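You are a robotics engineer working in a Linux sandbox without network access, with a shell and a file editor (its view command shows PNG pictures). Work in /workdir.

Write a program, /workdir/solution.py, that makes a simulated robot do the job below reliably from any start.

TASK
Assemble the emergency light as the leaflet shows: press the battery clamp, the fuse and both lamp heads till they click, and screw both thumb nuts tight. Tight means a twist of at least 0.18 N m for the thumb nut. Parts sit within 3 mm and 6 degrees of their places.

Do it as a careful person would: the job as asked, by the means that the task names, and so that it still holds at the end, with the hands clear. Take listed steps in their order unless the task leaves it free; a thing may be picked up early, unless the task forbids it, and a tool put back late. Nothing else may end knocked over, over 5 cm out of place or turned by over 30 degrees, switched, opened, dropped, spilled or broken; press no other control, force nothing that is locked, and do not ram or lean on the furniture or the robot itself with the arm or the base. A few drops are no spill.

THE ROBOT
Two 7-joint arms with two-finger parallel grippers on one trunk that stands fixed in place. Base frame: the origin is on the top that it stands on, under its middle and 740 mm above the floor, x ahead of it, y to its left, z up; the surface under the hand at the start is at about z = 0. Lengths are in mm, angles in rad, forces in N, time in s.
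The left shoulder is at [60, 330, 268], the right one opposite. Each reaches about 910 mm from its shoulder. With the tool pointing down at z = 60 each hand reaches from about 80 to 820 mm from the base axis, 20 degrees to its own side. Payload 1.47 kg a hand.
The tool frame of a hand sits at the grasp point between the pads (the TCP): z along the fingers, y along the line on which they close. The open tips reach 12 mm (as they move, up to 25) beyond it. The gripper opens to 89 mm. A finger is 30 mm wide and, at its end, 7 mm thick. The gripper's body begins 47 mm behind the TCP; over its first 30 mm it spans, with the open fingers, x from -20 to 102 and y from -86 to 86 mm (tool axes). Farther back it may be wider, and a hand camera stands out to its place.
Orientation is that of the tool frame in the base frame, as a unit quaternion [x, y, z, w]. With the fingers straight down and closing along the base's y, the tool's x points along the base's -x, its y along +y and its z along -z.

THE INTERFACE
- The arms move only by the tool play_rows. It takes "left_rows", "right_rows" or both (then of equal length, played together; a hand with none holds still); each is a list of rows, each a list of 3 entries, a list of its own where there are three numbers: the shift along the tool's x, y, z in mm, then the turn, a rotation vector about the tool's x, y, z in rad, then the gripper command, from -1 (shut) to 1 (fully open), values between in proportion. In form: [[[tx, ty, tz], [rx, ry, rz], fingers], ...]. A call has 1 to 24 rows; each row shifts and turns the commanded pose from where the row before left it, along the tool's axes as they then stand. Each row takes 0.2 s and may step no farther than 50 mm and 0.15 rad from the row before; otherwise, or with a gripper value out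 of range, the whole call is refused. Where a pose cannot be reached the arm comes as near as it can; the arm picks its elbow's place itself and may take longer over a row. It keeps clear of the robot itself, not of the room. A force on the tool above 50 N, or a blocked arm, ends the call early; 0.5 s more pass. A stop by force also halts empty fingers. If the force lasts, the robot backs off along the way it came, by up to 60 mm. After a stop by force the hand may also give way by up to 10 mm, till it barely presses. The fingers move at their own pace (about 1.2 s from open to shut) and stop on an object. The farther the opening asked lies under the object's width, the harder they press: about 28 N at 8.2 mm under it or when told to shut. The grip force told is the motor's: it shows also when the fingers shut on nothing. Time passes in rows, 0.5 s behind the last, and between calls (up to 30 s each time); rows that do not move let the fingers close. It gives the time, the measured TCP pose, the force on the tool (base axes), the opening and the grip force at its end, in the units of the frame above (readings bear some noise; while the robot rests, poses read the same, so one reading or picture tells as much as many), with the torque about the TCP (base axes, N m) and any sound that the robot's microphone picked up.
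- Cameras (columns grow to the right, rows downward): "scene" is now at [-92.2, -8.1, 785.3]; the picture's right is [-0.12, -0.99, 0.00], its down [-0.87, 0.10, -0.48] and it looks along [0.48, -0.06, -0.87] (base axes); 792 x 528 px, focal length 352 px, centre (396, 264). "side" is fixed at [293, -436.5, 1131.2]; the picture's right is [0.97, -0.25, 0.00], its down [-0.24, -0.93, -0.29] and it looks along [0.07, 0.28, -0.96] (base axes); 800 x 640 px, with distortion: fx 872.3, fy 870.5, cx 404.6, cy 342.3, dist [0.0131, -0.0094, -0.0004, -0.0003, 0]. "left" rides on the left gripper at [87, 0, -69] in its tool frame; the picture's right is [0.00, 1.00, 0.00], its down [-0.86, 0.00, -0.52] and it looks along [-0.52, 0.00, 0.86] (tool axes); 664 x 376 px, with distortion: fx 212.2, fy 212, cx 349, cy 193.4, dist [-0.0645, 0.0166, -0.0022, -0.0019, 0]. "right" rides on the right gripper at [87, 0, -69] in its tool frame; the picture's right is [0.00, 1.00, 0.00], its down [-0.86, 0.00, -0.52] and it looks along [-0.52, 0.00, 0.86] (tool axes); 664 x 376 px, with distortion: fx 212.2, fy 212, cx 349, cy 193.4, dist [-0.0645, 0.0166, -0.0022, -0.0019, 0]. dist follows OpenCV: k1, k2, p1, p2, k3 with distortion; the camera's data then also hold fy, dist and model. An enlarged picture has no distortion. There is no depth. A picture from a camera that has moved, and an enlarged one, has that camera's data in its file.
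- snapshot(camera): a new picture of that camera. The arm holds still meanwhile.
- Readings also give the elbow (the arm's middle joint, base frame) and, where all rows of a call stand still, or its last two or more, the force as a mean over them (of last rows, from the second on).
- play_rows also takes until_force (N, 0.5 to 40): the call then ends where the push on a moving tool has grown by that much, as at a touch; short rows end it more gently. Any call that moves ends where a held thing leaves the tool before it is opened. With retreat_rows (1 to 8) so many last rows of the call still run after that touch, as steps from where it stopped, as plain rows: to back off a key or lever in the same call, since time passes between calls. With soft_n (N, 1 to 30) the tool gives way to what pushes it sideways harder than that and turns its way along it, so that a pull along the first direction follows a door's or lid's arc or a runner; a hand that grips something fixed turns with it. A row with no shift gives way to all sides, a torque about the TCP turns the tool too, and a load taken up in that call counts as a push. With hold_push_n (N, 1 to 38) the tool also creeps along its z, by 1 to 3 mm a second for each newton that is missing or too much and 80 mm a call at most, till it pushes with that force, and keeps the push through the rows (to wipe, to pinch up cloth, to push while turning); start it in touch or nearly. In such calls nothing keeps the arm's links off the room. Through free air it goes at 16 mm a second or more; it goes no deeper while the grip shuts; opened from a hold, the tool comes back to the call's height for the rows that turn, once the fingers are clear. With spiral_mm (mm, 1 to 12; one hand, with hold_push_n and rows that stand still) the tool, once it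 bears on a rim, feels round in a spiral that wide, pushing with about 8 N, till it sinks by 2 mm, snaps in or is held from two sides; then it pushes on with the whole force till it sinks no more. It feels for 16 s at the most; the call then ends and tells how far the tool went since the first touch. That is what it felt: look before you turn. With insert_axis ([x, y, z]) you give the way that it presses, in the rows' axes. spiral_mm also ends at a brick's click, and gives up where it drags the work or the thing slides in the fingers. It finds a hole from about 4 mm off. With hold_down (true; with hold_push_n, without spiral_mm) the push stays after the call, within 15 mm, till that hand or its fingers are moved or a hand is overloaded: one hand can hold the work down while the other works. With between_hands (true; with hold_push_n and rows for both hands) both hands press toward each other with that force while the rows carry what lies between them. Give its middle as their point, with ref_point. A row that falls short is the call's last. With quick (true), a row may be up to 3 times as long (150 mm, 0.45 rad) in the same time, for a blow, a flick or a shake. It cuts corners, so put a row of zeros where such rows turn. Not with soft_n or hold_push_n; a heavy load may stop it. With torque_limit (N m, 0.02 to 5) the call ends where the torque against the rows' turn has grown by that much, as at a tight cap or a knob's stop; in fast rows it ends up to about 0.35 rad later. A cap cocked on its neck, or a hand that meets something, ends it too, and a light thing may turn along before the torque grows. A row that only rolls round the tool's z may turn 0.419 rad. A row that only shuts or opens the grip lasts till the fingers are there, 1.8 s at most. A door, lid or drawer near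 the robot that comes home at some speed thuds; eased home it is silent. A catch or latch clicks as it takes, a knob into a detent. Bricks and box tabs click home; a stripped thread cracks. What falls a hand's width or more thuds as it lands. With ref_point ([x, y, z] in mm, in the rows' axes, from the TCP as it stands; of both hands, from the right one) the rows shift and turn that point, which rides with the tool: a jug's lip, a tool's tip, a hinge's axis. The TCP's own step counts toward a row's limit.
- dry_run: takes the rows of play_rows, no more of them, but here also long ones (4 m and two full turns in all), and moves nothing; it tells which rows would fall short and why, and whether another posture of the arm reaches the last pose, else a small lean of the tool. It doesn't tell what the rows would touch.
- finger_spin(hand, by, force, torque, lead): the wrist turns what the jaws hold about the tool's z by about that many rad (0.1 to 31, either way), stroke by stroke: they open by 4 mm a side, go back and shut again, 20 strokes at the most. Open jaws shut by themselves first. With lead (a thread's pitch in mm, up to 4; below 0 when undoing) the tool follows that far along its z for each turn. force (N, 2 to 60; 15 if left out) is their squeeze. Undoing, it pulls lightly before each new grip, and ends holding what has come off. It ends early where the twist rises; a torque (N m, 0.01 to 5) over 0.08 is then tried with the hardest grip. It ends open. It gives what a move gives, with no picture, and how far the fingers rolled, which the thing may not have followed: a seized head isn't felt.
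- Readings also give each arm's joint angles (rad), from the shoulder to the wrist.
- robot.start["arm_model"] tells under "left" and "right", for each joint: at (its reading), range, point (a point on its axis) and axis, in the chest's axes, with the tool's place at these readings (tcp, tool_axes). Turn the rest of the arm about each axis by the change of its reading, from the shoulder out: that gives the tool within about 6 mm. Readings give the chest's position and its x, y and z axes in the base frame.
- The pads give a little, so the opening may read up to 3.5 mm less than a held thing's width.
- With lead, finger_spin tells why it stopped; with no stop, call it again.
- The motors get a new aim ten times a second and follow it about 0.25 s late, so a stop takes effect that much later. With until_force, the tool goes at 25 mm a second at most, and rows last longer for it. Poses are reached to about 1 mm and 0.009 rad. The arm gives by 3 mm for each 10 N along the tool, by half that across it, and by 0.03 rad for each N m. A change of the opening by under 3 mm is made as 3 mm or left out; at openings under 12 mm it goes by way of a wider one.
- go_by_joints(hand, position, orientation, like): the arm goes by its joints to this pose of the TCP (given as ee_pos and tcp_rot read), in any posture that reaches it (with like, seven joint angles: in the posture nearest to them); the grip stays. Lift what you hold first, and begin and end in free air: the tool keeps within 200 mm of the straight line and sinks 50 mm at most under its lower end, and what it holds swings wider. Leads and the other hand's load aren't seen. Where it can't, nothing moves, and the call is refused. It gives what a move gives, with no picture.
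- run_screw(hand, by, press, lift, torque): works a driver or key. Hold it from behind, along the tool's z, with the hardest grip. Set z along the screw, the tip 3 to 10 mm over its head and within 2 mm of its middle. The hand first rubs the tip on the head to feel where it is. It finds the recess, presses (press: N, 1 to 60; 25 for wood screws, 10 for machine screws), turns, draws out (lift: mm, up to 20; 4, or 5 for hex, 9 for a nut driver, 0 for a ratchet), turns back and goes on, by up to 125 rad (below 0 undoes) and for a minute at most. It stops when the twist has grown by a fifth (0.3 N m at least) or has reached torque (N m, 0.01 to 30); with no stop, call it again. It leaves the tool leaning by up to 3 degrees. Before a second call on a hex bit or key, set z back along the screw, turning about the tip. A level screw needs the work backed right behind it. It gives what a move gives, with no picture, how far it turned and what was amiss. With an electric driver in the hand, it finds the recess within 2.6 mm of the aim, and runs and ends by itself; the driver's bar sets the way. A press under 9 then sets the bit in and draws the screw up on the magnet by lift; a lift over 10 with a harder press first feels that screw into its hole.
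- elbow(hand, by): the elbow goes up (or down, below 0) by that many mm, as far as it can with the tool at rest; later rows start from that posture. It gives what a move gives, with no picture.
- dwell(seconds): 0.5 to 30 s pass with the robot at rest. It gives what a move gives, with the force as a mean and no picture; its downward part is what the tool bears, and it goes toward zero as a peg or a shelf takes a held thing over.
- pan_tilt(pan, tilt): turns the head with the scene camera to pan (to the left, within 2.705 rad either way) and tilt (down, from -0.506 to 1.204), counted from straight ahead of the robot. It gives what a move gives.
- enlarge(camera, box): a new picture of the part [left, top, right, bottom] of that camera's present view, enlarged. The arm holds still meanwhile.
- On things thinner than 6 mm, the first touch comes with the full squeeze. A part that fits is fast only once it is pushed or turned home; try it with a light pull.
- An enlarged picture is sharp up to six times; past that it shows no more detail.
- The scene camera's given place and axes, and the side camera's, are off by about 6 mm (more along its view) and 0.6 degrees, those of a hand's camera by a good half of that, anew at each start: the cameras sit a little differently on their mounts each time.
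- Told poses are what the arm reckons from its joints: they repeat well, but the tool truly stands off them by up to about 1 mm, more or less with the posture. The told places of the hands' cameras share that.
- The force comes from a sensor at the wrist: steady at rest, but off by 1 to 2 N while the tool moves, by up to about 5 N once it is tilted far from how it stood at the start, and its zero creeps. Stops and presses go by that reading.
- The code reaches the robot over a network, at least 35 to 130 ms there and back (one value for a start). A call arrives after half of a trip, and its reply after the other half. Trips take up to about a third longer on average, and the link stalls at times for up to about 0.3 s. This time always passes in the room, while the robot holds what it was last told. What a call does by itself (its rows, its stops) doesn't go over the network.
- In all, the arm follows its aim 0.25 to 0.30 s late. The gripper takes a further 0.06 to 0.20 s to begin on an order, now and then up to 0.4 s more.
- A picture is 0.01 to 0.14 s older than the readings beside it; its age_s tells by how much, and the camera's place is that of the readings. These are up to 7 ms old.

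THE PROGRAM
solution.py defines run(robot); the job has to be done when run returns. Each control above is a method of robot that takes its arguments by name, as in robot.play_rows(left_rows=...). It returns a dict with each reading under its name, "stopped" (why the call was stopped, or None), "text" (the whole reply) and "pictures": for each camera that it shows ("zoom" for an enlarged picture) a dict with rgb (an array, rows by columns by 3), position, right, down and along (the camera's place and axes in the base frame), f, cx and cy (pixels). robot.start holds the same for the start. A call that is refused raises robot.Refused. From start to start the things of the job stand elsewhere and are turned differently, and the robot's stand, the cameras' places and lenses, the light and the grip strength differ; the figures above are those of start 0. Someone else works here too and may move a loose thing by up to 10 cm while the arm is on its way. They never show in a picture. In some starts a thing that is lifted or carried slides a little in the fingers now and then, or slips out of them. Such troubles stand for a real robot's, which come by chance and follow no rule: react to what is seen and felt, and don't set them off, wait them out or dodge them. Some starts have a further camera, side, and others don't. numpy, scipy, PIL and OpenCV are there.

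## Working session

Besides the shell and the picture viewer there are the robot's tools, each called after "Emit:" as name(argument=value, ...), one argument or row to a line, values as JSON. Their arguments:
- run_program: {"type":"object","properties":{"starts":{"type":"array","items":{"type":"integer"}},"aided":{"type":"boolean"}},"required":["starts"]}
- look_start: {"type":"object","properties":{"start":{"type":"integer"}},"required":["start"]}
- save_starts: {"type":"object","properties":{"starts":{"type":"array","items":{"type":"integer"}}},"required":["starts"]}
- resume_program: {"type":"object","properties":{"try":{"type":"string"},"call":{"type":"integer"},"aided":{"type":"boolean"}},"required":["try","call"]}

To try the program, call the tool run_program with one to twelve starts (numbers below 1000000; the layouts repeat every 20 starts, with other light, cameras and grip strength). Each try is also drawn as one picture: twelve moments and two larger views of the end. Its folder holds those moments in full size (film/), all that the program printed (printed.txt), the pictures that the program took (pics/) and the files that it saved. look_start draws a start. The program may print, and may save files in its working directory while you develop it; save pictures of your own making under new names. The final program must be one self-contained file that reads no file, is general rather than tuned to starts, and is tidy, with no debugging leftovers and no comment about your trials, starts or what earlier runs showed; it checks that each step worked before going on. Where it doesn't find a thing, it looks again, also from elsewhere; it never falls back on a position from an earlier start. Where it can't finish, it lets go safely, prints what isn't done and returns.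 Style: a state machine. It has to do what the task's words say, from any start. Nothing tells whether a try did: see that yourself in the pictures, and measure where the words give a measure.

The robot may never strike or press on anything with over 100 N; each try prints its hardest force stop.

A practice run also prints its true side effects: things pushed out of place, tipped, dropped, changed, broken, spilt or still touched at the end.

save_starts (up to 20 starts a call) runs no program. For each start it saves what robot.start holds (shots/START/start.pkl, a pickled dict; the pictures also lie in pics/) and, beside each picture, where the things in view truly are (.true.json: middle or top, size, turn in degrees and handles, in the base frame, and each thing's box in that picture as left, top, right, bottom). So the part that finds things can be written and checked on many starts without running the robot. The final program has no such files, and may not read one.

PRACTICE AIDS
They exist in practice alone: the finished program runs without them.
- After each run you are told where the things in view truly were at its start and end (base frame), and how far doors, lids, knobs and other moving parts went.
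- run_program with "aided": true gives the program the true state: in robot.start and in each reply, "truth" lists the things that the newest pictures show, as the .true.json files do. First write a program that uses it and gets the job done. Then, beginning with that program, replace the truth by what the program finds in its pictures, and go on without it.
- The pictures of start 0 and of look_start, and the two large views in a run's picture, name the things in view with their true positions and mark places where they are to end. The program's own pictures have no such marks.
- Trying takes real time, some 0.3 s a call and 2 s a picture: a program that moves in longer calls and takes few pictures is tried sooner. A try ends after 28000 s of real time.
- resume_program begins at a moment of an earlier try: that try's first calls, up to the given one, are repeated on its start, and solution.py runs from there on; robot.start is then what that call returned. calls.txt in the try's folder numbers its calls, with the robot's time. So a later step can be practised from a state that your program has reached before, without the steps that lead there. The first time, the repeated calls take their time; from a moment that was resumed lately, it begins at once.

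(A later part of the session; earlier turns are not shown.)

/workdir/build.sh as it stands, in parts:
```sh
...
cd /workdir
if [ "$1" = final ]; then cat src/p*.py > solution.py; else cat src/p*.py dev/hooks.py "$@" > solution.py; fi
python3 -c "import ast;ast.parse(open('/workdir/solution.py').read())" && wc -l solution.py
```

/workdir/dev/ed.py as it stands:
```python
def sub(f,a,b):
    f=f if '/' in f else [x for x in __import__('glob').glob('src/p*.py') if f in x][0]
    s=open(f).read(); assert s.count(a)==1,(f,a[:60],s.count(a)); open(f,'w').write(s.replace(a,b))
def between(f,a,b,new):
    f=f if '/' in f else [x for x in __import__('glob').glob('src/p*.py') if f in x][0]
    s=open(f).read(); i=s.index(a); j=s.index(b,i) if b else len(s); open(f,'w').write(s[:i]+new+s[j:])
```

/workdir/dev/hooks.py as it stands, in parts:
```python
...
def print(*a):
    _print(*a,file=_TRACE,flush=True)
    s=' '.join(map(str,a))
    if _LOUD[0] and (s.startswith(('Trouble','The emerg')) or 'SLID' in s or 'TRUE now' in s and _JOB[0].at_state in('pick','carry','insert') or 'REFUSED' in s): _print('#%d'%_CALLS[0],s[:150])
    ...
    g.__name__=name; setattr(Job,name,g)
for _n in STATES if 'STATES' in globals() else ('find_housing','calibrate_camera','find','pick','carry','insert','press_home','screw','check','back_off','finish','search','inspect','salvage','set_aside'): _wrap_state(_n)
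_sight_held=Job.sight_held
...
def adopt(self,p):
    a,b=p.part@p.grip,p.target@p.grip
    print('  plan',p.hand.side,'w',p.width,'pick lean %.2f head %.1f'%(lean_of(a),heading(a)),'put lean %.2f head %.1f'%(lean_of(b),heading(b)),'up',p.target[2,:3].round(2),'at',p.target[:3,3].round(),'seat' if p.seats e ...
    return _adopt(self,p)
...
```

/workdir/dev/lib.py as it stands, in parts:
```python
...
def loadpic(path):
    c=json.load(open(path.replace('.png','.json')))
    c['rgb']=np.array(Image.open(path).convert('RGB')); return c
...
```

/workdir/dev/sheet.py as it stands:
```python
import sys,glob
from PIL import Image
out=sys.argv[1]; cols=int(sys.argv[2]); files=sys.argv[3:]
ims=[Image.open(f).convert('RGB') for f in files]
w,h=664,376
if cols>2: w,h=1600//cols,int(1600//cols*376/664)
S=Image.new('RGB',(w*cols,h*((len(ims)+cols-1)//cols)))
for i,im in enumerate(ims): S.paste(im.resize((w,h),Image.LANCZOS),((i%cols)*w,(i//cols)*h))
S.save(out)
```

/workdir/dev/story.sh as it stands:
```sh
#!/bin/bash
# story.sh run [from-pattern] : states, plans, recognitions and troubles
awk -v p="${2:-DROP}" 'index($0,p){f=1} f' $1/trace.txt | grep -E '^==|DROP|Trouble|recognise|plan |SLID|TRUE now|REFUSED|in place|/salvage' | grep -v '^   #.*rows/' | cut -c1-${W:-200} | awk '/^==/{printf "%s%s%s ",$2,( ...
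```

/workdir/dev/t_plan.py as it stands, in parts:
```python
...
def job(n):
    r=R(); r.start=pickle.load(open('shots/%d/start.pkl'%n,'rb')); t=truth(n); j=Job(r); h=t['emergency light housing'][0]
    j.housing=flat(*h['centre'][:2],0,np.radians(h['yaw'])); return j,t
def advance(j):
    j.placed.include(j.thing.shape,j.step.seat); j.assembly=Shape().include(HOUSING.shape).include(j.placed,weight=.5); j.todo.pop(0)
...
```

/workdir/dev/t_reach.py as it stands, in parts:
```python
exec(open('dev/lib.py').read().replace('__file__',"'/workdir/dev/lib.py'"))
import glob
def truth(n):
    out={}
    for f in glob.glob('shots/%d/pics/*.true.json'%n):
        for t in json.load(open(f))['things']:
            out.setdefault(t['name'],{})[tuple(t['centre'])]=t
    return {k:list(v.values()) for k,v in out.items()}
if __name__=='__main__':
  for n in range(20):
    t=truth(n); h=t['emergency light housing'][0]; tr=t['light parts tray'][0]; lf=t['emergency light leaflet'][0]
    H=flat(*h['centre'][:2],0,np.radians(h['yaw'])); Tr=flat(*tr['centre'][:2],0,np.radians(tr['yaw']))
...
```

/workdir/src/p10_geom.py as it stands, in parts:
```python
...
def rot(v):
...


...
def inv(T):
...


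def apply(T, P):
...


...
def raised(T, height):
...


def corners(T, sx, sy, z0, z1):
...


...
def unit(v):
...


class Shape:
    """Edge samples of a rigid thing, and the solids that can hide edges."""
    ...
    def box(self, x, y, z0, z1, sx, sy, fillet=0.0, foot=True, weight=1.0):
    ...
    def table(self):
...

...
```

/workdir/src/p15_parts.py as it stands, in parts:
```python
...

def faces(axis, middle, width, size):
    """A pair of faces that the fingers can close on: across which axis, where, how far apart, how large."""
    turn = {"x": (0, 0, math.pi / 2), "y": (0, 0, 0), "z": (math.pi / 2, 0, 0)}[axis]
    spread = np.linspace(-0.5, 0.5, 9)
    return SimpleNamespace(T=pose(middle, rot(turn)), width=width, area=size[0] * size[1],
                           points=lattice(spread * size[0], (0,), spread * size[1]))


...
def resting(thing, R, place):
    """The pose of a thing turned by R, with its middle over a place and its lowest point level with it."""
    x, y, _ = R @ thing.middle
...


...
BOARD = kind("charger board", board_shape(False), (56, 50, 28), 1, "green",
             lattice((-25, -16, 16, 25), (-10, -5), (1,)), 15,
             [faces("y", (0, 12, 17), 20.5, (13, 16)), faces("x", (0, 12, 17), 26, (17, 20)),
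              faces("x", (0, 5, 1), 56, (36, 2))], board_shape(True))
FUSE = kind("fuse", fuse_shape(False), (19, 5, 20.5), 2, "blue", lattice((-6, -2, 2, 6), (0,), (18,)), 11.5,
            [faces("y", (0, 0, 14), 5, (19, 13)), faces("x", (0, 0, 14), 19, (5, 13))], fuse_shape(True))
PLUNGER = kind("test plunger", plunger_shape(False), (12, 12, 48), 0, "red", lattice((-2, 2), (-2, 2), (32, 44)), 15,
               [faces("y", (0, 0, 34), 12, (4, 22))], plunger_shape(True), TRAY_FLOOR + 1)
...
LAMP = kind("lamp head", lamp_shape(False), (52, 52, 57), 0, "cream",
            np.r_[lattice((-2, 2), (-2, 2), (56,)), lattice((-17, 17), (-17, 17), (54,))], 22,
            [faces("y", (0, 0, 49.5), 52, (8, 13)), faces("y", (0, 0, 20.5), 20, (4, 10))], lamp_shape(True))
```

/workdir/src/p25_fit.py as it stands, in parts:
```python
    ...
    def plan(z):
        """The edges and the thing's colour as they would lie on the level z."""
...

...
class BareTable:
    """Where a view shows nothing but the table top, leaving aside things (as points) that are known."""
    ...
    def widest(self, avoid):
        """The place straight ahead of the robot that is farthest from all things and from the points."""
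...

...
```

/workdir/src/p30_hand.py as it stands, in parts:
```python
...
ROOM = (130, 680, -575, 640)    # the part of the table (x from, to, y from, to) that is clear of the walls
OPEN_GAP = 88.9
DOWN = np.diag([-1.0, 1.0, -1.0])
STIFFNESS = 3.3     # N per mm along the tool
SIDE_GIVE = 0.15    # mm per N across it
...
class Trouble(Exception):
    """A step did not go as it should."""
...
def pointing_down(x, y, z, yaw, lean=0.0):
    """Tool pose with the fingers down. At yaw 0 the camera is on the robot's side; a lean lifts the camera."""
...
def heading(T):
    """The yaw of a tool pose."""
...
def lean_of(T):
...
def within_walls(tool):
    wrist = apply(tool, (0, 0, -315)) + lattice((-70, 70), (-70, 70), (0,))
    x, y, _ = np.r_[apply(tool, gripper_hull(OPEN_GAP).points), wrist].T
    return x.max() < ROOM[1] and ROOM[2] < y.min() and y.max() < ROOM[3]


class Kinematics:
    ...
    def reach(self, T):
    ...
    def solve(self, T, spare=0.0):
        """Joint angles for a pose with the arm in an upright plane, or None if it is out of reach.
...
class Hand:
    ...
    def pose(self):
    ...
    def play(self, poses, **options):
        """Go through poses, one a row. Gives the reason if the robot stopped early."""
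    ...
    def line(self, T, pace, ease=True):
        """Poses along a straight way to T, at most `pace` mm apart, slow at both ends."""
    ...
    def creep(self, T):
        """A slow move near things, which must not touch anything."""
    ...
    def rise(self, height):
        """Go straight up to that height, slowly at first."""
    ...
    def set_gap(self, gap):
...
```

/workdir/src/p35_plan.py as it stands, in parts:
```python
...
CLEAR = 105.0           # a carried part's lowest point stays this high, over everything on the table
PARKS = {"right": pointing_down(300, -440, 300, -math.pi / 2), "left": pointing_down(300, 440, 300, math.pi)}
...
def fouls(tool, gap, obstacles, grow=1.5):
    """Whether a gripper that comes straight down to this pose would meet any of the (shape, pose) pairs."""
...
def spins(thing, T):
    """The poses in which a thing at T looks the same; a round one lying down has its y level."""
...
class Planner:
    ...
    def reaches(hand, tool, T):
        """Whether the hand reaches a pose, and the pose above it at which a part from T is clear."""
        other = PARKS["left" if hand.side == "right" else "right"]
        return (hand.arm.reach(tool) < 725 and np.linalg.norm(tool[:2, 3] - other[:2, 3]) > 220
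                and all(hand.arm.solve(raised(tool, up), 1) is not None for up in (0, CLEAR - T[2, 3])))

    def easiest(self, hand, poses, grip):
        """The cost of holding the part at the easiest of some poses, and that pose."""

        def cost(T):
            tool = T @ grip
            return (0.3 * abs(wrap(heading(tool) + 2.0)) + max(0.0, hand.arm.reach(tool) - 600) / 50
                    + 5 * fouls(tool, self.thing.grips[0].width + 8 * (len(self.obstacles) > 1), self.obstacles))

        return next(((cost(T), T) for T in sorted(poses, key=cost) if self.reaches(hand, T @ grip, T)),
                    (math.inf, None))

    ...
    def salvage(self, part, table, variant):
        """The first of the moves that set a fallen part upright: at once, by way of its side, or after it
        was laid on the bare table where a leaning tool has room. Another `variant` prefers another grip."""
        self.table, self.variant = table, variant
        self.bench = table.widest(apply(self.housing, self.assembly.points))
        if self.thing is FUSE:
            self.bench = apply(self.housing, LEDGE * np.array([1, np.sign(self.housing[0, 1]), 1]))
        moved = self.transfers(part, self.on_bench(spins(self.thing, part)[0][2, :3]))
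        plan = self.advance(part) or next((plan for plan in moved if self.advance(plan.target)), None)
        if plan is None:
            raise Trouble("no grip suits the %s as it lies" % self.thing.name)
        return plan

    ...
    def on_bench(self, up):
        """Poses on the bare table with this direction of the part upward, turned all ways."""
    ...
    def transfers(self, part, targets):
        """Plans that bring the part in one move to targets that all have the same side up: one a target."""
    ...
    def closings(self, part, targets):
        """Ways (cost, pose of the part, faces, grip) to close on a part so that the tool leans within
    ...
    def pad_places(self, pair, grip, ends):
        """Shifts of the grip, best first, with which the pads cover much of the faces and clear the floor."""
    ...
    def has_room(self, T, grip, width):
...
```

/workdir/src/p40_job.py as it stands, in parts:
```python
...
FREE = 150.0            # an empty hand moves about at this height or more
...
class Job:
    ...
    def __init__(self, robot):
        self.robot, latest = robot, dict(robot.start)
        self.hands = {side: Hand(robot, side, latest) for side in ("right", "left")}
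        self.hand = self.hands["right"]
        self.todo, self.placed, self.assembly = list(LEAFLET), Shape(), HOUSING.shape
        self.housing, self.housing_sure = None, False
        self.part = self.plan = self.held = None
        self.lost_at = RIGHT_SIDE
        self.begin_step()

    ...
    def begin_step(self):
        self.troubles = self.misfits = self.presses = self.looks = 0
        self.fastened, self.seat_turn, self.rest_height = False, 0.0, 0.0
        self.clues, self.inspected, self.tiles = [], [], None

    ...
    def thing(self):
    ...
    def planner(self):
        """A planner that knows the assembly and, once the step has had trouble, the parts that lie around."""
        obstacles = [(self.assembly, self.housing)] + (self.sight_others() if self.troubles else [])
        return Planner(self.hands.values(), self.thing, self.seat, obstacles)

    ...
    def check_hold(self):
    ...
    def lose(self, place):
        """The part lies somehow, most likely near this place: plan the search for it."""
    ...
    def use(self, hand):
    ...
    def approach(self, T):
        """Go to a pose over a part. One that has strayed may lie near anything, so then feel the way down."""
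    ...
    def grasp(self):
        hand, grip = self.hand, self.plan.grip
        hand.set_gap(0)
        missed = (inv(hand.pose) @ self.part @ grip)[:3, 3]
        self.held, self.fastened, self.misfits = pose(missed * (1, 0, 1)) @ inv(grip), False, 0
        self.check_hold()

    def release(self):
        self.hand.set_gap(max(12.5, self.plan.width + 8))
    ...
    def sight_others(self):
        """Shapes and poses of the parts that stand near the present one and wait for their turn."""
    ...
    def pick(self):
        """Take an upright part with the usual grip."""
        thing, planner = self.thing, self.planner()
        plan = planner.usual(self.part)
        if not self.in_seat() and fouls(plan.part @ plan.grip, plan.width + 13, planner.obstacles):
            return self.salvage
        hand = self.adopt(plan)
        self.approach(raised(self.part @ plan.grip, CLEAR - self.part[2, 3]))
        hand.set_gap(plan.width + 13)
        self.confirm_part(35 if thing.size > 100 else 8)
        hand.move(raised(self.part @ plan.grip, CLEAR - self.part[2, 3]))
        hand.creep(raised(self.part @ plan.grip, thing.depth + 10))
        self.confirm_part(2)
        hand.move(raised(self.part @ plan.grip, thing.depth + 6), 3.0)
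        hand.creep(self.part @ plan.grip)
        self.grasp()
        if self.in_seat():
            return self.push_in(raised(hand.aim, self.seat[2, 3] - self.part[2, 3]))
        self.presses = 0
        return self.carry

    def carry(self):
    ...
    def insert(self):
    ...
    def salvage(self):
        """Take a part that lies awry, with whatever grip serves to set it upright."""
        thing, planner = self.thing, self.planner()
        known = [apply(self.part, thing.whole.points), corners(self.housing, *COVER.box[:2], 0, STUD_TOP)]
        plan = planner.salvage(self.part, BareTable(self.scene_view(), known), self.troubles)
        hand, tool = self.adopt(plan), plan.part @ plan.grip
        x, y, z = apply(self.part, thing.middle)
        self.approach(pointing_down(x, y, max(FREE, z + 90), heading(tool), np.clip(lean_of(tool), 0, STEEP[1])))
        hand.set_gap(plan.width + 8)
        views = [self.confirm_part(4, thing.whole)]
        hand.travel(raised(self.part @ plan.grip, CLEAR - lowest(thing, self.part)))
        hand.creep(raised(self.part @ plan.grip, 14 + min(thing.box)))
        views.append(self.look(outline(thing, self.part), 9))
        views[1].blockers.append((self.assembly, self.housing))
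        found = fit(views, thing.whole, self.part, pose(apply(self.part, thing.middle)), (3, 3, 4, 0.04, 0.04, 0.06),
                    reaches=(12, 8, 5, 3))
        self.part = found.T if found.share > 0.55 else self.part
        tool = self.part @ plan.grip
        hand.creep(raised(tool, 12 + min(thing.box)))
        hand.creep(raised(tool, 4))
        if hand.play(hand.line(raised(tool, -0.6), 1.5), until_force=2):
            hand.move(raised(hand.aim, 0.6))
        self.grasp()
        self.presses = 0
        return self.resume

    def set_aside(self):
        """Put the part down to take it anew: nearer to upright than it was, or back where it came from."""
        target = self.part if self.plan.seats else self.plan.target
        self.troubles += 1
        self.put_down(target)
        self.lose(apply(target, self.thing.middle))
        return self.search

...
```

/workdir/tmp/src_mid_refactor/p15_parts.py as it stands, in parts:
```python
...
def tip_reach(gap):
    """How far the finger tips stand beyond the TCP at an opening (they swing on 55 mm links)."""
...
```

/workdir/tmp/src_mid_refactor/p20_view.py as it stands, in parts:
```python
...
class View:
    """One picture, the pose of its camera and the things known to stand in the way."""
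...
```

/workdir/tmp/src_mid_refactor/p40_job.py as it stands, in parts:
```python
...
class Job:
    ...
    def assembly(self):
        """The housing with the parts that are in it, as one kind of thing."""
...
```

```bash
cd /workdir && echo '### 13'; N=30 dev/story.sh runs/015_start13 "DROP lamp"; echo '### 17'; N=30 dev/story.sh runs/015_start17 "DROP fuse"
```

```text
### 13
DROP lamp head travel [464. -15. 105.]
Trouble in carry: dropped
back_off#782 search#784 inspect#784   TRUE now lamp head [468.0, -210.0, 33.0] yaw 121.0 tilt 180
  recognise lamp head 3 sure 0.25 [481.7, -55.8, 29.4] up [0.01, 1.0, -0.04] tilt 92 true [] d223 8.8s
search#793 search#796 inspect#796   recognise lamp head 3 sure 0.00 [488.0, -52.2, 21.9] up [0.09, 0.91, -0.41] tilt 114 true [] d225 8.2s
search#805 inspect#805   recognise lamp head 3 sure 0.00 [522.9, -47.8, 5.4] up [-0.07, 1.0, 0.05] tilt 87 true [] d226 8.8s
search#814 inspect#814   recognise lamp head 3 sure 0.36 [565.5, -161.9, 30.5] up [0.18, -0.95, 0.25] tilt 76 true [] d227 6.6s
search#823 inspect#823   recognise lamp head 3 sure 0.68 [468.2, -209.7, 32.0] up [-0.0, 0.01, -1.0] tilt 180 true [([468.0, -210.0, 33.0], 180, 121.0), ([455.0, -252.0, 33.0], 0, -87.0)] d228 6.8s
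salvage#832   plan right w 20 pick lean -0.42 head 1.7 put lean 1.16 head 2.1 up [1. 0. 0.] at [249. 116.  26.]  tips [-10.6   0.   14.8]
   #845 t1736 r go_by_joints/salvage p[467.5, -209.4, 171.4] F[-0.9, 0.2, 0.0] gap 28.3/0.1 
  fit/salvage d [0.42, 0.04, 0.29] r[0.002, -0.001, -0.0] at [468.0, -210.1, 60.8] share 0.62 n324 d232 0.1s
set_aside#852    #855 go_by_joints REFUSED it found no way there; nothing moved
   #858 go_by_joints REFUSED it found no way there; nothing moved
   #861 go_by_joints REFUSED it found no way there; nothing moved
Trouble in set_aside: it found no way there; nothing moved
back_off#861 set_aside#861    #862 go_by_joints REFUSED it found no way there; nothing moved
   #865 go_by_joints REFUSED it found no way there; nothing moved
   #868 go_by_joints REFUSED it found no way there; nothing moved
Trouble in set_aside: it found no way there; nothing moved
back_off#868 set_aside#868    #869 go_by_joints REFUSED it found no way there; nothing moved
   #872 go_by_joints REFUSED it found no way there; nothing moved
   #875 go_by_joints REFUSED it found no way there; nothing moved
Trouble in set_aside: it found no way there; nothing moved
back_off#875 set_aside#875    #876 go_by_joints REFUSED it found no way there; nothing moved
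   #877 go_by_joints REFUSED it found no way there; nothing moved
   #878 go_by_joints REFUSED it found no way there; nothing moved
Trouble in set_aside: it found no way there; nothing moved
back_off#878 set_aside#878    #879 go_by_joints REFUSED it found no way there; nothing moved
   #880 go_by_joints REFUSED it found no way there; nothing moved
   #881 go_by_joints REFUSED it found no way there; nothing moved
### 17
DROP fuse travel [ 363. -167.  105.]
Trouble in carry: dropped
back_off#387 search#391 inspect#391   TRUE now blade fuse [303.0, -278.0, 7.0] yaw 101.0 tilt 90
  recognise fuse 3 sure 0.00 [296.2, -226.7, 2.9] up [0.44, 0.27, 0.86] tilt 31 true [([303.0, -278.0, 7.0], 90, 101.0)] d119 13.8s
search#400 search#403 inspect#403   recognise fuse 3 sure 0.59 [302.1, -277.6, 7.0] up [0.01, -1.0, 0.01] tilt 90 true [([303.0, -278.0, 7.0], 90, 101.0)] d121 13.6s
salvage#412   plan right w 19 pick lean 0.00 head -2.9 put lean 0.00 head 2.6 up [ 0.01 -1.    0.01] at [498. 120.  56.]  tips [ 0.   1.1 14. ]
   #425 t797 r go_by_joints/salvage p[298.7, -279.1, 131.7] F[0.4, 0.6, 0.2] gap 26.8/0.0 
  fit/salvage d [-0.23, -0.03, -0.7] r[-0.007, 0.035, -0.006] at [312.6, -276.1, 5.9] share 0.86 n480 d127 0.1s
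Trouble in salvage: stopped in row 6 (right hand): the force on the tool changed by as much as was asked; the commanded pose now lies on the row's line, as far along as the tool got
back_off#430 search#433 inspect#433   recognise fuse 3 sure 0.72 [302.3, -277.4, 6.9] up [0.0, -1.0, -0.09] tilt 95 true [([303.0, -278.0, 7.0], 90, 101.0)] d128 14.2s
salvage#442   plan right w 19 pick lean 0.00 head -2.9 put lean -0.00 head 2.6 up [ 0.   -1.   -0.09] at [498. 120.  57.]  tips [ 0.   1.8 14.2]
   #455 t874 r go_by_joints/salvage p[298.8, -278.8, 131.0] F[0.1, 0.9, 0.0] gap 26.8/0.1 
  fit/salvage d [0.37, 0.06, 0.04] r[-0.021, 0.048, -0.001] at [312.9, -275.7, 7.4] share 0.77 n480 d134 0.1s
Trouble in salvage: the fuse is not in the fingers
back_off#463 search#467 inspect#467   recognise fuse 3 sure 0.56 [302.0, -277.6, 6.8] up [0.0, 1.0, 0.01] tilt 89 true [([303.0, -278.0, 7.0], 90, 101.0)] d135 14.3s
salvage#476   plan right w 19 pick lean 0.00 head -2.9 put lean -0.00 head -3.1 up [0.   1.   0.01] at [499. 125.  55.]  tips [-0.  -1.1 14. ]
   #489 t952 r go_by_joints/salvage p[299.1, -278.5, 131.9] F[0.6, 0.6, 0.4] gap 26.8/0.0 
  fit/salvage d [-0.3, -0.02, -1.06] r[-0.021, 0.025, 0.017] at [312.3, -275.9, 5.3] share 0.87 n480 d141 0.1s
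Trouble in salvage: stopped in row 6 (right hand): the force on the tool changed by as much as was asked; the commanded pose now lies on the row's line, as far along as the tool got
back_off#494 search#497 inspect#497   recognise fuse 3 sure 0.64 [302.2, -277.7, 6.6] up [0.01, -1.0, 0.01] tilt 90 true [([303.0, -278.0, 7.0], 90, 101.0)] d142 12.5s
salvage#506   plan right w 19 pick lean -0.00 head -2.9 put lean -0.00 head 2.6 up [ 0.01 -1.    0.01] at [498. 120.  56.]  tips [ 0.   1.1 14. ]
   #519 t1032 r go_by_joints/salvage p[298.6, -279.3, 131.0] F[0.0, 0.5, -0.3] gap 26.8/0.0 
  fit/salvage d [0.43, 0.15, 0.8] r[-0.015, 0.025, 0.006] at [313.1, -275.9, 7.0] share 0.92 n480 d148 0.1s
Trouble in salvage: the fuse is not in the fingers
back_off#527 search#531 inspect#531   recognise fuse 3 sure 0.80 [302.3, -277.6, 6.3] up [0.01, -1.0, -0.02] tilt 91 true [([303.0, -278.0, 7.0], 90, 101.0)] d149 13.8s
salvage#540   plan right w 19 pick lean -0.00 head -2.9 put lean 0.00 head 2.6 up [ 0.01 -1.   -0.02] at [498. 120.  56.]  tips [ 0.   1.1 14. ]
   #553 t1116 r go_by_joints/salvage p[298.8, -279.2, 131.5] F[0.3, 0.5, -0.3] gap 26.8/0.0 
  fit/salvage d [0.6, -0.04, 0.87] r[-0.019, 0.052, 0.008] at [312.9, -276.0, 6.8] share 0.87 n480 d155 0.1s
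Trouble in salvage: the fuse is not in the fingers
back_off#561 search#565 inspect#565   recognise fuse 3 sure 0.67 [302.1, -277.5, 6.5] up [0.01, 1.0, -0.02] tilt 91 true [([303.0, -278.0, 7.0], 90, 101.0)] d156 9.4s
```

```bash
cd /workdir/runs/015_start17 && ls d12[1-7]*.jpg d13[34]*.jpg; grep -n "#42[5-9] \|#430 \|#45[5-9] \|#46[0-3] " trace.txt | cut -c1-200; python3 ../../dev/sheet.py /tmp/s.png 2 d121*.jpg d127*.jpg d134*.jpg $(ls d126*.jpg)
```

```text
d121_recog-fuse.jpg
d122_spot-test-plunger.jpg
d123_spot-thumb-nut.jpg
d124_spot-lamp-head.jpg
d125_sight_part-fuse.jpg
d126_sight_part-fuse.jpg
d127_salvage-fuse.jpg
d133_sight_part-fuse.jpg
d134_salvage-fuse.jpg
555:   #425 t797 r go_by_joints/salvage p[298.7, -279.1, 131.7] F[0.4, 0.6, 0.2] gap 26.8/0.0 
556:   #426 t798 r rows/travel p[298.7, -279.1, 131.9] F[0.3, 1.0, 0.4] gap 26.8/0.1 
557:   #427 t803 r rows/move{'until_force': 5} p[299.3, -279.2, 49.4] F[0.3, 0.9, 0.2] gap 26.8/0.1 
559:   #429 t804 r rows/move{'until_force': 5} p[299.2, -279.2, 46.3] F[0.5, 0.7, -0.2] gap 26.8/0.0 
560:   #430 t806 r rows/move{'until_force': 5} p[300.1, -279.4, 35.8] F[-0.1, 0.9, 0.4] gap 26.8/0.0 stopped in row 6 (right hand): TOUCH
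591:   #455 t874 r go_by_joints/salvage p[298.8, -278.8, 131.0] F[0.1, 0.9, 0.0] gap 26.8/0.1 
592:   #456 t875 r rows/travel p[298.8, -278.8, 131.3] F[0.1, 0.7, 0.0] gap 26.8/0.1 
593:   #457 t879 r rows/move{'until_force': 5} p[299.2, -278.8, 49.1] F[0.4, 0.6, 0.2] gap 26.8/0.1 
595:   #459 t881 r rows/move{'until_force': 5} p[299.8, -278.2, 47.2] F[-0.5, 0.8, 0.2] gap 26.8/0.1 
596:   #460 t883 r rows/move{'until_force': 5} p[300.5, -277.6, 35.0] F[0.8, 0.7, 0.5] gap 26.8/0.2 
597:   #461 t884 r rows/salvage{'until_force': 2} p[300.3, -277.6, 35.0] F[0.6, 0.6, 0.5] gap 26.8/0.0 stopped in row 1 (right hand): TOUCH
598:   #462 t885 r rows/move p[300.3, -277.7, 35.9] F[0.4, 0.6, -0.4] gap 26.8/0.1 
599:   #463 t886 r rows/set_gap p[300.3, -277.7, 35.8] F[0.3, 0.9, -0.1] gap 0.0/22.5 
```

View /tmp/s.png

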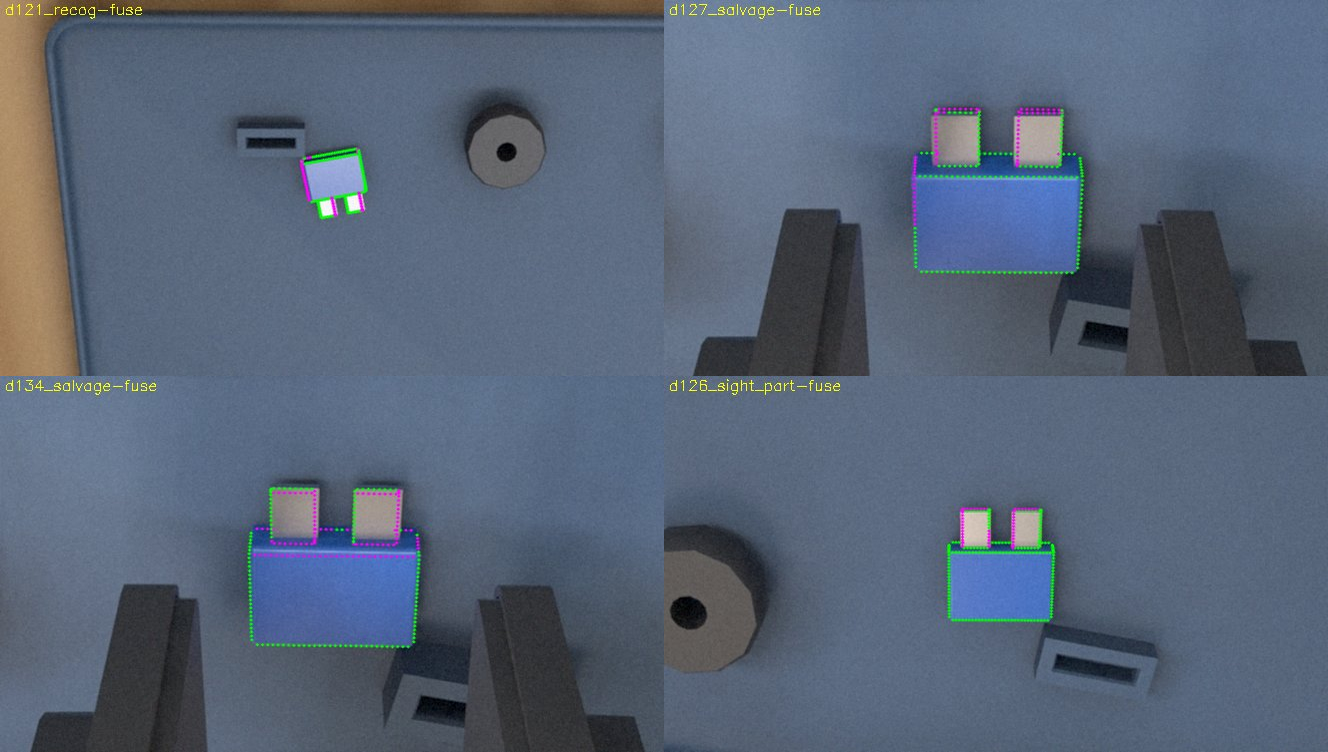

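```bash
cd /workdir && python3 - <<'EOF'
import sys; sys.path.insert(0,'dev')
from ed import *
sub('parts','''def faces(axis, middle, width, size):
    """A pair of faces that the fingers can close on: across which axis, where, how far apart, how large."""
    turn = {"x": (0, 0, math.pi / 2), "y": (0, 0, 0), "z": (math.pi / 2, 0, 0)}[axis]
''','''def holder_shape(sx, sy, height):
    s = Shape(2.0)
    s.box(0, 0, 0, height, sx, sy)
    return s


def faces(axis, middle, width, size):
    """A pair of faces that the fingers can close on: across which axis, where, how far apart, how large."""
    turn = {"x": (0, 0, math.pi / 2), "y": (0, 0, 0)}[axis]
''')
s=open('src/p15_parts.py').read().rstrip('\n')
s+='''
HOLDERS = {FUSE.name: holder_shape(21, 8, 7), PLUNGER.name: holder_shape(14, 14, 14),
           LAMP.name: holder_shape(17, 17, 15)}


'''
open('src/p15_parts.py','w').write(s)
between('plan','''        other = PARKS[''','''    def easiest(''','''        other = PARKS["left" if hand.side == "right" else "right"][:2, 3]
        wrist = apply(tool, WRIST)[:2]
        return (hand.arm.reach(tool) < 725 and min(math.dist(tool[:2, 3], other), math.dist(wrist, other)) > 220
                and math.dist(wrist, hand.arm.shoulder * (1, -1)) > 340 and np.linalg.norm(wrist) > 200
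                and all(hand.arm.solve(raised(tool, up), 1) is not None for up in (0, CLEAR - T[2, 3])))

''')
sub('hand','''    wrist = apply(tool, (0, 0, -315)) +''','''    wrist = apply(tool, WRIST) +''')
sub('hand','''OPEN_GAP = 88.9
''','''OPEN_GAP = 88.9
WRIST = (0, 0, -315)
''')
between('plan','''        plan = self.advance(part) or next(''','''    def advance(''','''        return self.advance(part) or next((plan for plan in moved if self.advance(plan.target)), None)

    def drag(self, part):
        """A hand, a pose with its shut finger tips on the part, and the way that leads off the nearest thing."""
        middle, top = apply(part, self.thing.middle), apply(part, self.thing.whole.points)[:, 2].max()
        near = np.concatenate([apply(T, shape.points) for shape, T in self.obstacles]) - middle
        away = -unit(near[np.linalg.norm(near, axis=1).argmin()] * (1, 1, 0))
        for offset, hand, yaw in itertools.product(range(0, 24, 3), self.hands, np.arange(-2.0, 4.0, 0.4)):
            tool = pointing_down(*(middle + offset * away)[:2], top + tip_reach(0), yaw)
            if not fouls(tool, 0, self.obstacles) and self.reaches(hand, tool, part):
                return hand, tool, 30 * away
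        raise Trouble("the fingers cannot get at the %s" % self.thing.name)

''')
sub('plan','''        was laid on the bare table where a leaning tool has room. Another `variant` prefers another grip."""''','''        was laid on the bare table where a leaning tool has room. Another `variant` prefers another grip.
        Gives None if no grip suits."""''')
sub('job','''        self.part = self.plan = self.held = None
''','''        self.part = self.plan = self.held = None
        self.holders = []
''')
sub('job','''self.troubles = self.misfits = self.presses = self.looks = 0''','''self.troubles = self.misfits = self.misses = self.presses = self.looks = 0''')
sub('job','''(self.sight_others() if self.troubles else [])''','''(self.holders + self.sight_others() if self.troubles else [])''')
sub('job','''"""A planner that knows the assembly and, once the step has had trouble, the parts that lie around."""''','''"""A planner that knows the assembly and, once the step has had trouble, the things in the tray."""''')
sub('job','''        self.held, self.fastened, self.misfits = pose(missed * (1, 0, 1)) @ inv(grip), False, 0
        self.check_hold()
''','''        self.held, self.fastened, self.misfits = pose(missed * (1, 0, 1)) @ inv(grip), False, 0
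        self.check_hold()
        self.misses = 0
''')
sub('job','''        self.presses = 0
        return self.carry
''','''        if thing.name in HOLDERS and abs(self.part[2, 3] - thing.floor) < 2:
            self.holders.append((HOLDERS[thing.name], self.part))
        self.presses = 0
        return self.carry
''')
sub('job','''        hand, tool = self.adopt(plan), plan.part @ plan.grip
        x, y, z = apply''','''        self.misses += 1
        if plan is None or self.misses > 2:
            return self.drag
        hand, tool = self.adopt(plan), plan.part @ plan.grip
        x, y, z = apply''')
sub('job','''    def set_aside(self):
        """Put the part down to take it anew: nearer to upright than it was, or back where it came from."""
        target = self.part if self.plan.seats else self.plan.target
''','''    def drag(self):
        """Drag a part that cannot be gripped into the open, with the shut finger tips on its top."""
        hand, tool, way = self.planner().drag(self.part)
        self.troubles, self.misses = self.troubles + 1, 0
        self.use(hand)
        self.approach(raised(tool, CLEAR))
        hand.set_gap(0)
        hand.creep(raised(tool, 6))
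        hand.play(hand.line(raised(tool, -6), 1.5), until_force=3)
        hand.play(hand.line(pose(way) @ hand.aim, 4.0), until_force=10)
        hand.rise(FREE)
        self.lose(apply(self.part, self.thing.middle) + way)
        return self.search

    def set_aside(self):
        """Put the part down to take it anew: nearer to upright than it was, or back where it came from."""
        target = self.part if self.plan.seats or self.misfits else self.plan.target
''')
sub('dev/hooks.py',"'salvage','set_aside')","'salvage','set_aside','drag')")
EOF
./build.sh dev/dropexp.py; cat dev/t_plan.py | head -30; cat dev/t_salv.py | head -40
```

```text
1981 solution.py
exec(open('dev/t_reach.py').read().split("if __name__")[0])
import time
class R:
    class Refused(Exception): pass
names={'battery':'backup battery','battery clamp':'battery clamp','charger board':'charger board','fuse':'blade fuse','test plunger':'test plunger','cover':'light cover','thumb nut':'thumb nut','lamp head':'lamp head'}
def job(n):
    r=R(); r.start=pickle.load(open('shots/%d/start.pkl'%n,'rb')); t=truth(n); j=Job(r); h=t['emergency light housing'][0]
    j.housing=flat(*h['centre'][:2],0,np.radians(h['yaw'])); return j,t
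def advance(j):
    j.placed.include(j.thing.shape,j.step.seat); j.assembly=Shape().include(HOUSING.shape).include(j.placed,weight=.5); j.todo.pop(0)
if __name__ == '__main__':
  for n in range(20):
    j,t=job(n); out=[]; t0=time.time()
    while j.todo:
        th=j.thing; c=t.get(names[th.name],[])
        if c:
            c.sort(key=lambda x:np.linalg.norm(np.array(x['centre'][:2])-j.seat[:2,3])); x=c.pop(0)
            j.part=flat(*x['centre'][:2],th.floor,np.radians(x['yaw']) if th.turns else 0)
            try:
                p=j.planner().usual(j.part); lean=lean_of(p.grip)
                f=fouls(p.target@p.grip,p.width,j.assembly,j.housing); g=fouls(p.part@p.grip,p.width+13,j.assembly,j.housing)
                out.append('%s:%s%s%s%s'%(th.name.split()[-1][:4],p.hand.side[0],'/%.2f,%.0f'%(lean,wrap(yaw_of(p.target)-yaw_of(j.housing))) if lean>.01 else '','!' if f else '','?' if g else ''))
            except Trouble: out.append(th.name+':NONE')
        advance(j)
    print(n,' '.join(out),'%.0fs'%(time.time()-t0))
exec(open('dev/t_plan.py').read().split("if __name__ ==")[0])
import sys
n=13
v=View(loadpic(sorted(glob.glob('runs/009_start%d/pics/*scene.png'%n))[1]))
cases={0:[(1,0,0),(0,1,0),(0,0,-1)],1:[(1,0,0),(0,1,0),(0,0,-1)],2:[(0.3,0.4,0.86),(0,0,-1),(0,0.37,-0.93),(0,-0.99,-0.14)],3:[(0,1,0),(0,-1,0),(1,0,0),(0,0,-1)],4:[(1,0,0)],5:[(0.1,0.1,1)],6:[(0,0,-1),(1,0,0)],8:[(0.9,0,0.44),(0,0,-1)]}
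for k,ups in cases.items():
    if len(sys.argv)>1 and str(k) not in sys.argv[1:]: continue
    j,t=job(n)
    for _ in range(k): advance(j)
    th=j.thing
    for up in ups:
        Q=Rotation.align_vectors([(0,0,1)],[unit(np.array(up,float))])[0].as_matrix()
        T=resting(th,rot((0,0,0.7))@Q,(330,-230,4)); print(th.name,up)
        for r in range(4):
            t0=time.time(); table=BareTable(v,[apply(T,th.whole.points),corners(j.housing,317,97,0,74)])
            try: p=j.planner().salvage(T,table,0)
            except Trouble as e: print('    ',e,'%.0fs'%(time.time()-t0)); break
            a,b=p.part@p.grip,p.target@p.grip
            print('    ',p.hand.side,'w',p.width,'pick lean %.2f head %.1f'%(lean_of(a),heading(a)),'put lean %.2f head %.1f'%(lean_of(b),heading(b)),'up',p.target[2,:3].round(2),'at',p.target[:3,3].round(),'seat' if p.seats else '','tips',apply(p.grip,(0,0,tip_reach(p.width))).round(1),'%.0fs'%(time.time()-t0),flush=True)
            T=p.target
            if T[2,2]>0.99: break
Image.fromarray(table.bare[::-1,::-1]*255).resize((900,540)).save('tmp/bare.png')
```

```bash
cd /workdir && sed -i 's/j.assembly,j.housing)/[(j.assembly,j.housing)])/g' dev/t_plan.py && sed -i "s/^            try: p=j.planner().salvage(T,table,0)/            p=j.planner().salvage(T,table,0)/; s/^            except Trouble as e: print('    ',e,/            if p is None: print('    NONE',/" dev/t_salv.py && (timeout 500 python3 dev/t_plan.py > /tmp/a.txt 2>&1 & timeout 550 python3 dev/t_salv.py > /tmp/b.txt 2>&1; wait); cut -c1-120 /tmp/a.txt | grep -c . ; grep -E 'NONE|/|!|\?' /tmp/a.txt; cut -c1-150 /tmp/b.txt
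```

```text
20
0 batt:r clam:r boar:r fuse:r/0.60,-3 plun:r! cove:l nut:r/0.30,0 nut:r/0.45,0 head:r head:r 8s
1 batt:r clam:r boar:r fuse:r/0.30,0 plun:r! cove:l nut:r nut:r head:r head:r 5s
2 batt:r clam:r boar:r fuse:r plun:r! cove:l nut:r nut:r head:r head:r 5s
3 batt:r clam:r boar:r fuse:r/0.30,0 plun:r! cove:l nut:r nut:r head:l head:r 6s
4 batt:r clam:r boar:r fuse:r/0.30,0 plun:r! cove:l nut:r nut:r head:l head:r 5s
5 batt:r clam:r boar:r fuse:r/0.30,0 plun:r! cove:l nut:r nut:r head:l head:r 4s
6 batt:r clam:r boar:r fuse:r plun:r! cove:l nut:r nut:r head:l head:r 6s
7 batt:r clam:r boar:r fuse:r plun:r! cove:l nut:r nut:r/0.30,0 head:r head:r 5s
8 batt:r clam:r boar:r fuse:r plun:r! cove:l nut:r nut:r head:l head:r 5s
9 batt:r clam:r boar:r fuse:r plun:r! cove:l nut:r nut:r head:l head:r 4s
10 batt:r clam:r boar:r fuse:r plun:r! cove:l nut:r nut:r head:r head:r 4s
11 batt:r clam:r boar:r fuse:r plun:r! cove:l nut:r nut:r head:l head:r 4s
12 batt:r clam:r boar:r fuse:r/0.60,-3 plun:r! cove:l nut:r/0.30,0 nut:r/0.30,0 head:r head:r 6s
13 batt:r clam:r boar:r fuse:r plun:r! cove:l nut:r nut:r head:l head:r 5s
14 batt:r clam:r boar:r fuse:r/0.30,0 plun:r! cove:l nut:r nut:r head:l head:r 5s
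15 batt:r clam:r boar:r fuse:r plun:r! cove:l nut:r/0.30,0 nut:r/0.30,0 head:r head:r 6s
16 batt:r clam:r boar:r fuse:r/0.45,-3 plun:r! cove:l nut:r/0.30,0 nut:r/0.45,0 head:r head:r 7s
17 batt:r clam:r boar:r fuse:r/0.30,0 plun:r! cove:l nut:r nut:r head:l head:r 5s
18 batt:r clam:r boar:r fuse:r plun:r! cove:l nut:r nut:r head:l head:r 4s
19 batt:r clam:r boar:r fuse:r plun:r! cove:l nut:r nut:r head:l head:r 5s
battery (1, 0, 0)
     right w 24 pick lean 0.15 head -2.4 put lean 0.15 head -1.0 up [1. 0. 0.] at [252. 127.  28.]  tips [-10.5   0.   19.4] 15s
     right w 24 pick lean -0.54 head 2.1 put lean 1.03 head -1.0 up [0. 0. 1.] at [264. 108.  -0.]  tips [-8.3  0.  14.7] 1s
battery (0, 1, 0)
     right w 56 pick lean 0.15 head -0.9 put lean 0.15 head -1.0 up [0. 1. 0.] at [252. 127.  12.]  tips [-0.  -8.1 15.7] 8s
     right w 56 pick lean -0.54 head 2.1 put lean 1.03 head 0.0 up [0. 0. 1.] at [264. 108.  -0.]  tips [-0.  -2.6 15.8] 0s
battery (0, 0, -1)
     right w 24 pick lean -0.15 head -2.4 put lean -0.15 head 2.1 up [ 0.  0. -1.] at [264. 108.  45.]  tips [ 2.6 -0.  32.5] 26s
     right w 24 pick lean -0.41 head 2.1 put lean 1.16 head -2.1 up [1. 0. 0.] at [254.  89.  28.]  tips [-4.3  0.  31.9] 24s
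     left w 24 pick lean -0.54 head -2.1 put lean 1.03 head 0.6 up [0. 0. 1.] at [264. 108.  -0.]  tips [-8.3  0.  14.7] 1s
battery clamp (1, 0, 0)
     right w 33 pick lean 0.15 head -2.4 put lean 0.15 head -1.5 up [1. 0. 0.] at [263. 124.   8.]  tips [-4.4  0.  18.3] 6s
     right w 33 pick lean -0.54 head 1.6 put lean 1.03 head -1.0 up [0. 0. 1.] at [264. 108.  -0.]  tips [ 1.   0.  16.9] 0s
battery clamp (0, 1, 0)
     right w 16 pick lean 0.15 head -0.9 put lean 0.15 head -1.5 up [0. 1. 0.] at [263. 124.  16.]  tips [ -0.  -12.8  23.1] 6s
     right w 16 pick lean -0.54 head 1.6 put lean 1.03 head 0.0 up [0. 0. 1.] at [264. 108.  -0.]  tips [-0.  -7.2 17.2] 0s
battery clamp (0, 0, -1)
     right w 33 pick lean -0.15 head -2.4 put lean -0.15 head 1.6 up [ 0.  0. -1.] at [264. 108.  31.]  tips [ 1.  -0.  27.8] 12s
     right w 33 pick lean -0.41 head 1.6 put lean 1.16 head -2.1 up [1. 0. 0.] at [257.  94.   8.]  tips [ 7.4  0.  24.1] 10s
     left w 33 pick lean -0.54 head -2.1 put lean 1.03 head 0.6 up [0. 0. 1.] at [264. 108.  -0.]  tips [ 1.   0.  16.9] 1s
charger board (0.3, 0.4, 0.86)
     right w 26 pick lean 0.15 head -0.9 put lean -0.29 head -3.1 up [0. 0. 1.] at [264. 108.   0.]  tips [-0.  11.9 16.8] 1s
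charger board (0, 0, -1)
     right w 56 pick lean 0.30 head 2.3 put lean 0.30 head -2.1 up [ 0.  0. -1.] at [264. 108.  28.]  tips [-0.   1.7 11.5] 73s
     left w 56 pick lean 0.88 head 1.1 put lean -0.54 head -1.5 up [ 0.   -0.99 -0.15] at [264. 122.  25.]  tips [ 0.  12.2  9.5] 7s
     right w 26 pick lean -0.55 head 1.6 put lean 1.17 head -1.0 up [0. 0. 1.] at [264. 108.   0.]  tips [ 0.  12.6 23.2] 0s
charger board (0, 0.37, -0.93)
    NONE 24s
charger board (0, -0.99, -0.14)
     right w 26 pick lean 0.15 head 2.3 put lean 0.16 head 0.0 up [ 0.   -0.99 -0.15] at [250. 108.  25.]  tips [ 0.  14.4 23. ] 9s
     right w 26 pick lean -0.55 head -3.1 put lean 1.17 head -1.0 up [0. 0. 1.] at [264. 108.   0.]  tips [ 0.  12.6 23.2] 0s
fuse (0, 1, 0)
     right w 19 pick lean 0.00 head -0.9 put lean 0.00 head -2.6 up [0. 1. 0.] at [493. 121.  56.]  tips [-0.  -1.1 14. ] 3s
     right w 19 pick lean 1.20 head -2.6 put lean -0.37 head 0.0 up [0. 0. 1.] at [481.  34.  18.] seat tips [ 0.   9.3 13. ] 2s
fuse (0, -1, 0)
     right w 19 pick lean -0.15 head -0.9 put lean -0.15 head 0.6 up [ 0. -1.  0.] at [493. 121.  56.]  tips [-0.  -0.9 10.1] 20s
     right w 19 pick lean 1.20 head -2.6 put lean -0.37 head 0.0 up [0. 0. 1.] at [481.  34.  18.] seat tips [ 0.   9.3 13. ] 2s
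fuse (1, 0, 0)
     right w 5 pick lean 0.00 head -2.4 put lean 0.00 head 2.7 up [1. 0. 0.] at [494. 111.  62.]  tips [-7.7  0.  14. ] 6s
     left w 5 pick lean 1.18 head 2.7 put lean -0.39 head 1.6 up [0. 0. 1.] at [481.  34.  18.] seat tips [-0.1  0.  16.3] 3s
fuse (0, 0, -1)
     right w 5 pick lean 0.00 head -2.4 put lean -0.00 head 2.1 up [ 0.  0. -1.] at [485. 116.  73.]  tips [-0.   0.  18.9] 36s
     left w 5 pick lean 1.05 head 2.1 put lean -0.52 head -2.1 up [1. 0. 0.] at [489. 125.  62.]  tips [ 0.4 -0.   9.1] 18s
     right w 5 pick lean 1.35 head -2.1 put lean -0.22 head -1.5 up [0. 0. 1.] at [481.  34.  18.] seat tips [12.5 -0.  10.5] 1s
test plunger (1, 0, 0)
     right w 12 pick lean 0.15 head -2.4 put lean 0.15 head -0.5 up [1. 0. 0.] at [243. 119.   6.]  tips [-2.4  0.  33.6] 2s
     right w 12 pick lean 1.17 head -0.5 put lean -0.40 head 1.6 up [0. 0. 1.] at [496.  76.  18.] seat tips [ 9.2 -0.  19.9] 0s
cover (0.1, 0.1, 1)
     right w 56 pick lean 0.15 head -2.4 put lean 0.05 head 1.6 up [0. 0. 1.] at [496.  76.  24.] seat tips [-1.4  0.  12.2] 1s
thumb nut (0, 0, -1)
    NONE 13s
thumb nut (1, 0, 0)
     right w 25 pick lean -0.15 head -2.4 put lean -0.15 head 1.6 up [1. 0. 0.] at [264.  97.  13.]  tips [-9.1  0.  11.4] 1s
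     left w 25 pick lean -0.54 head -1.5 put lean 1.03 head 0.6 up [0. 0. 1.] at [264. 104.   0.]  tips [-2.7  0.  14.4] 0s
lamp head (0.9, 0, 0.44)
     right w 52 pick lean -0.15 head -2.4 put lean 0.30 head -1.0 up [1. 0. 0.] at [249. 128.  26.]  tips [-10.5   0.   46.2] 5s
     right w 52 pick lean 1.17 head -1.0 put lean -0.40 head 1.6 up [0. 0. 1.] at [492. 204.  25.] seat tips [ 1.2 -0.  37. ] 0s
```

```bash
cd /workdir && cat > dev/t_salv2.py <<'EOF'
exec(open('dev/t_plan.py').read().split("if __name__ ==")[0])
n=13
v=View(loadpic(sorted(glob.glob('runs/009_start%d/pics/*scene.png'%n))[1]))
for k,up in ((6,(0,0,-1)),(2,(0,0.37,-0.93))):
    j,t=job(n)
    for _ in range(k): advance(j)
    th=j.thing
    Q=Rotation.align_vectors([(0,0,1)],[unit(np.array(up,float))])[0].as_matrix()
    T=resting(th,rot((0,0,0.7))@Q,(330,-230,4)); table=BareTable(v,[apply(T,th.whole.points),corners(j.housing,317,97,0,74)])
    P=j.planner(); P.table=table; P.variant=0; P.bench=table.widest(apply(P.housing,P.assembly.points))
    print(th.name,'bench',P.bench)
    moved=list(P.transfers(T,P.on_bench(spins(th,T)[0][2,:3]))); print(' moved',len(moved))
    sides=P.on_bench((0,-1,-0.15) if th is BOARD else (1,0,0)); ends=P.on_bench((0,0,1))
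    for B in P.on_bench(up)[:3]:
        cl=list(P.closings(B,sides)); print(' closings',len(cl))
        for c,TT,pair,grip in cl[:6]:
            pp=P.pad_places(pair,grip,(TT,sides[0])); room=[G for G in pp if P.has_room(TT,G,pair.width)]
            print('   w',pair.width,'lean %.2f %.2f'%(lean_of(TT@grip),lean_of(sides[0]@grip)),'head %.1f'%heading(TT@grip),len(pp),len(room),[P.reaches(h,TT@room[0],TT) for h in P.hands] if room else '', [sum(any(P.has_room(s,G,pair.width) for G in room) and P.reaches(h,s@room[0],s) for s in sides) for h in P.hands] if room else '')
EOF
python3 dev/t_salv2.py
```

```text
thumb nut bench [264. 104.   0.]
 moved 12
 closings 24
   w 25 lean -0.54 1.03 head -1.5 0 0  
   w 25 lean -0.45 1.12 head -1.5 0 0  
   w 25 lean -0.41 1.16 head -1.5 0 0  
   w 25 lean 1.03 -0.54 head 1.6 0 0  
   w 25 lean 1.05 -0.52 head 1.6 0 0  
   w 25 lean 1.16 -0.41 head 1.6 2 0  
 closings 24
   w 25 lean -0.54 1.03 head -1.0 0 0  
   w 25 lean -0.45 1.12 head -1.0 0 0  
   w 25 lean -0.41 1.16 head -1.0 0 0  
   w 25 lean 1.03 -0.54 head 2.1 0 0  
   w 25 lean 1.05 -0.52 head 2.1 0 0  
   w 25 lean 1.16 -0.41 head 2.1 2 2 [False, False] [np.int64(5), np.int64(7)]
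 closings 24
   w 25 lean -0.54 1.03 head -0.5 0 0  
   w 25 lean -0.45 1.12 head -0.5 0 0  
   w 25 lean -0.41 1.16 head -0.5 0 0  
   w 25 lean 1.03 -0.54 head 2.7 0 0  
   w 25 lean 1.05 -0.52 head 2.7 0 0  
   w 25 lean 1.16 -0.41 head 2.7 2 2 [False, False] [np.int64(5), np.int64(7)]
charger board bench [264. 108.   0.]
 moved 12
 closings 4
   w 26 lean 1.21 -0.59 head 0.0 4 0  
   w 26 lean -0.59 1.21 head -3.1 5 0  
   w 56 lean 1.21 -0.59 head 0.0 21 1 [True, False] [np.int64(5), np.int64(5)]
   w 56 lean -0.59 1.21 head -3.1 20 20 [True, True] [np.int64(3), 0]
 closings 4
   w 26 lean 1.21 -0.59 head 0.6 4 0  
   w 26 lean -0.59 1.21 head -2.6 5 0  
   w 56 lean 1.21 -0.59 head 0.6 21 16 [False, False] [np.int64(5), np.int64(6)]
   w 56 lean -0.59 1.21 head -2.6 20 20 [True, True] [np.int64(3), 0]
 closings 4
   w 26 lean 1.21 -0.59 head 1.1 4 0  
   w 26 lean -0.59 1.21 head -2.1 5 0  
   w 56 lean 1.21 -0.59 head 1.1 21 0  
   w 56 lean -0.59 1.21 head -2.1 20 20 [False, True] [np.int64(3), 0]
```

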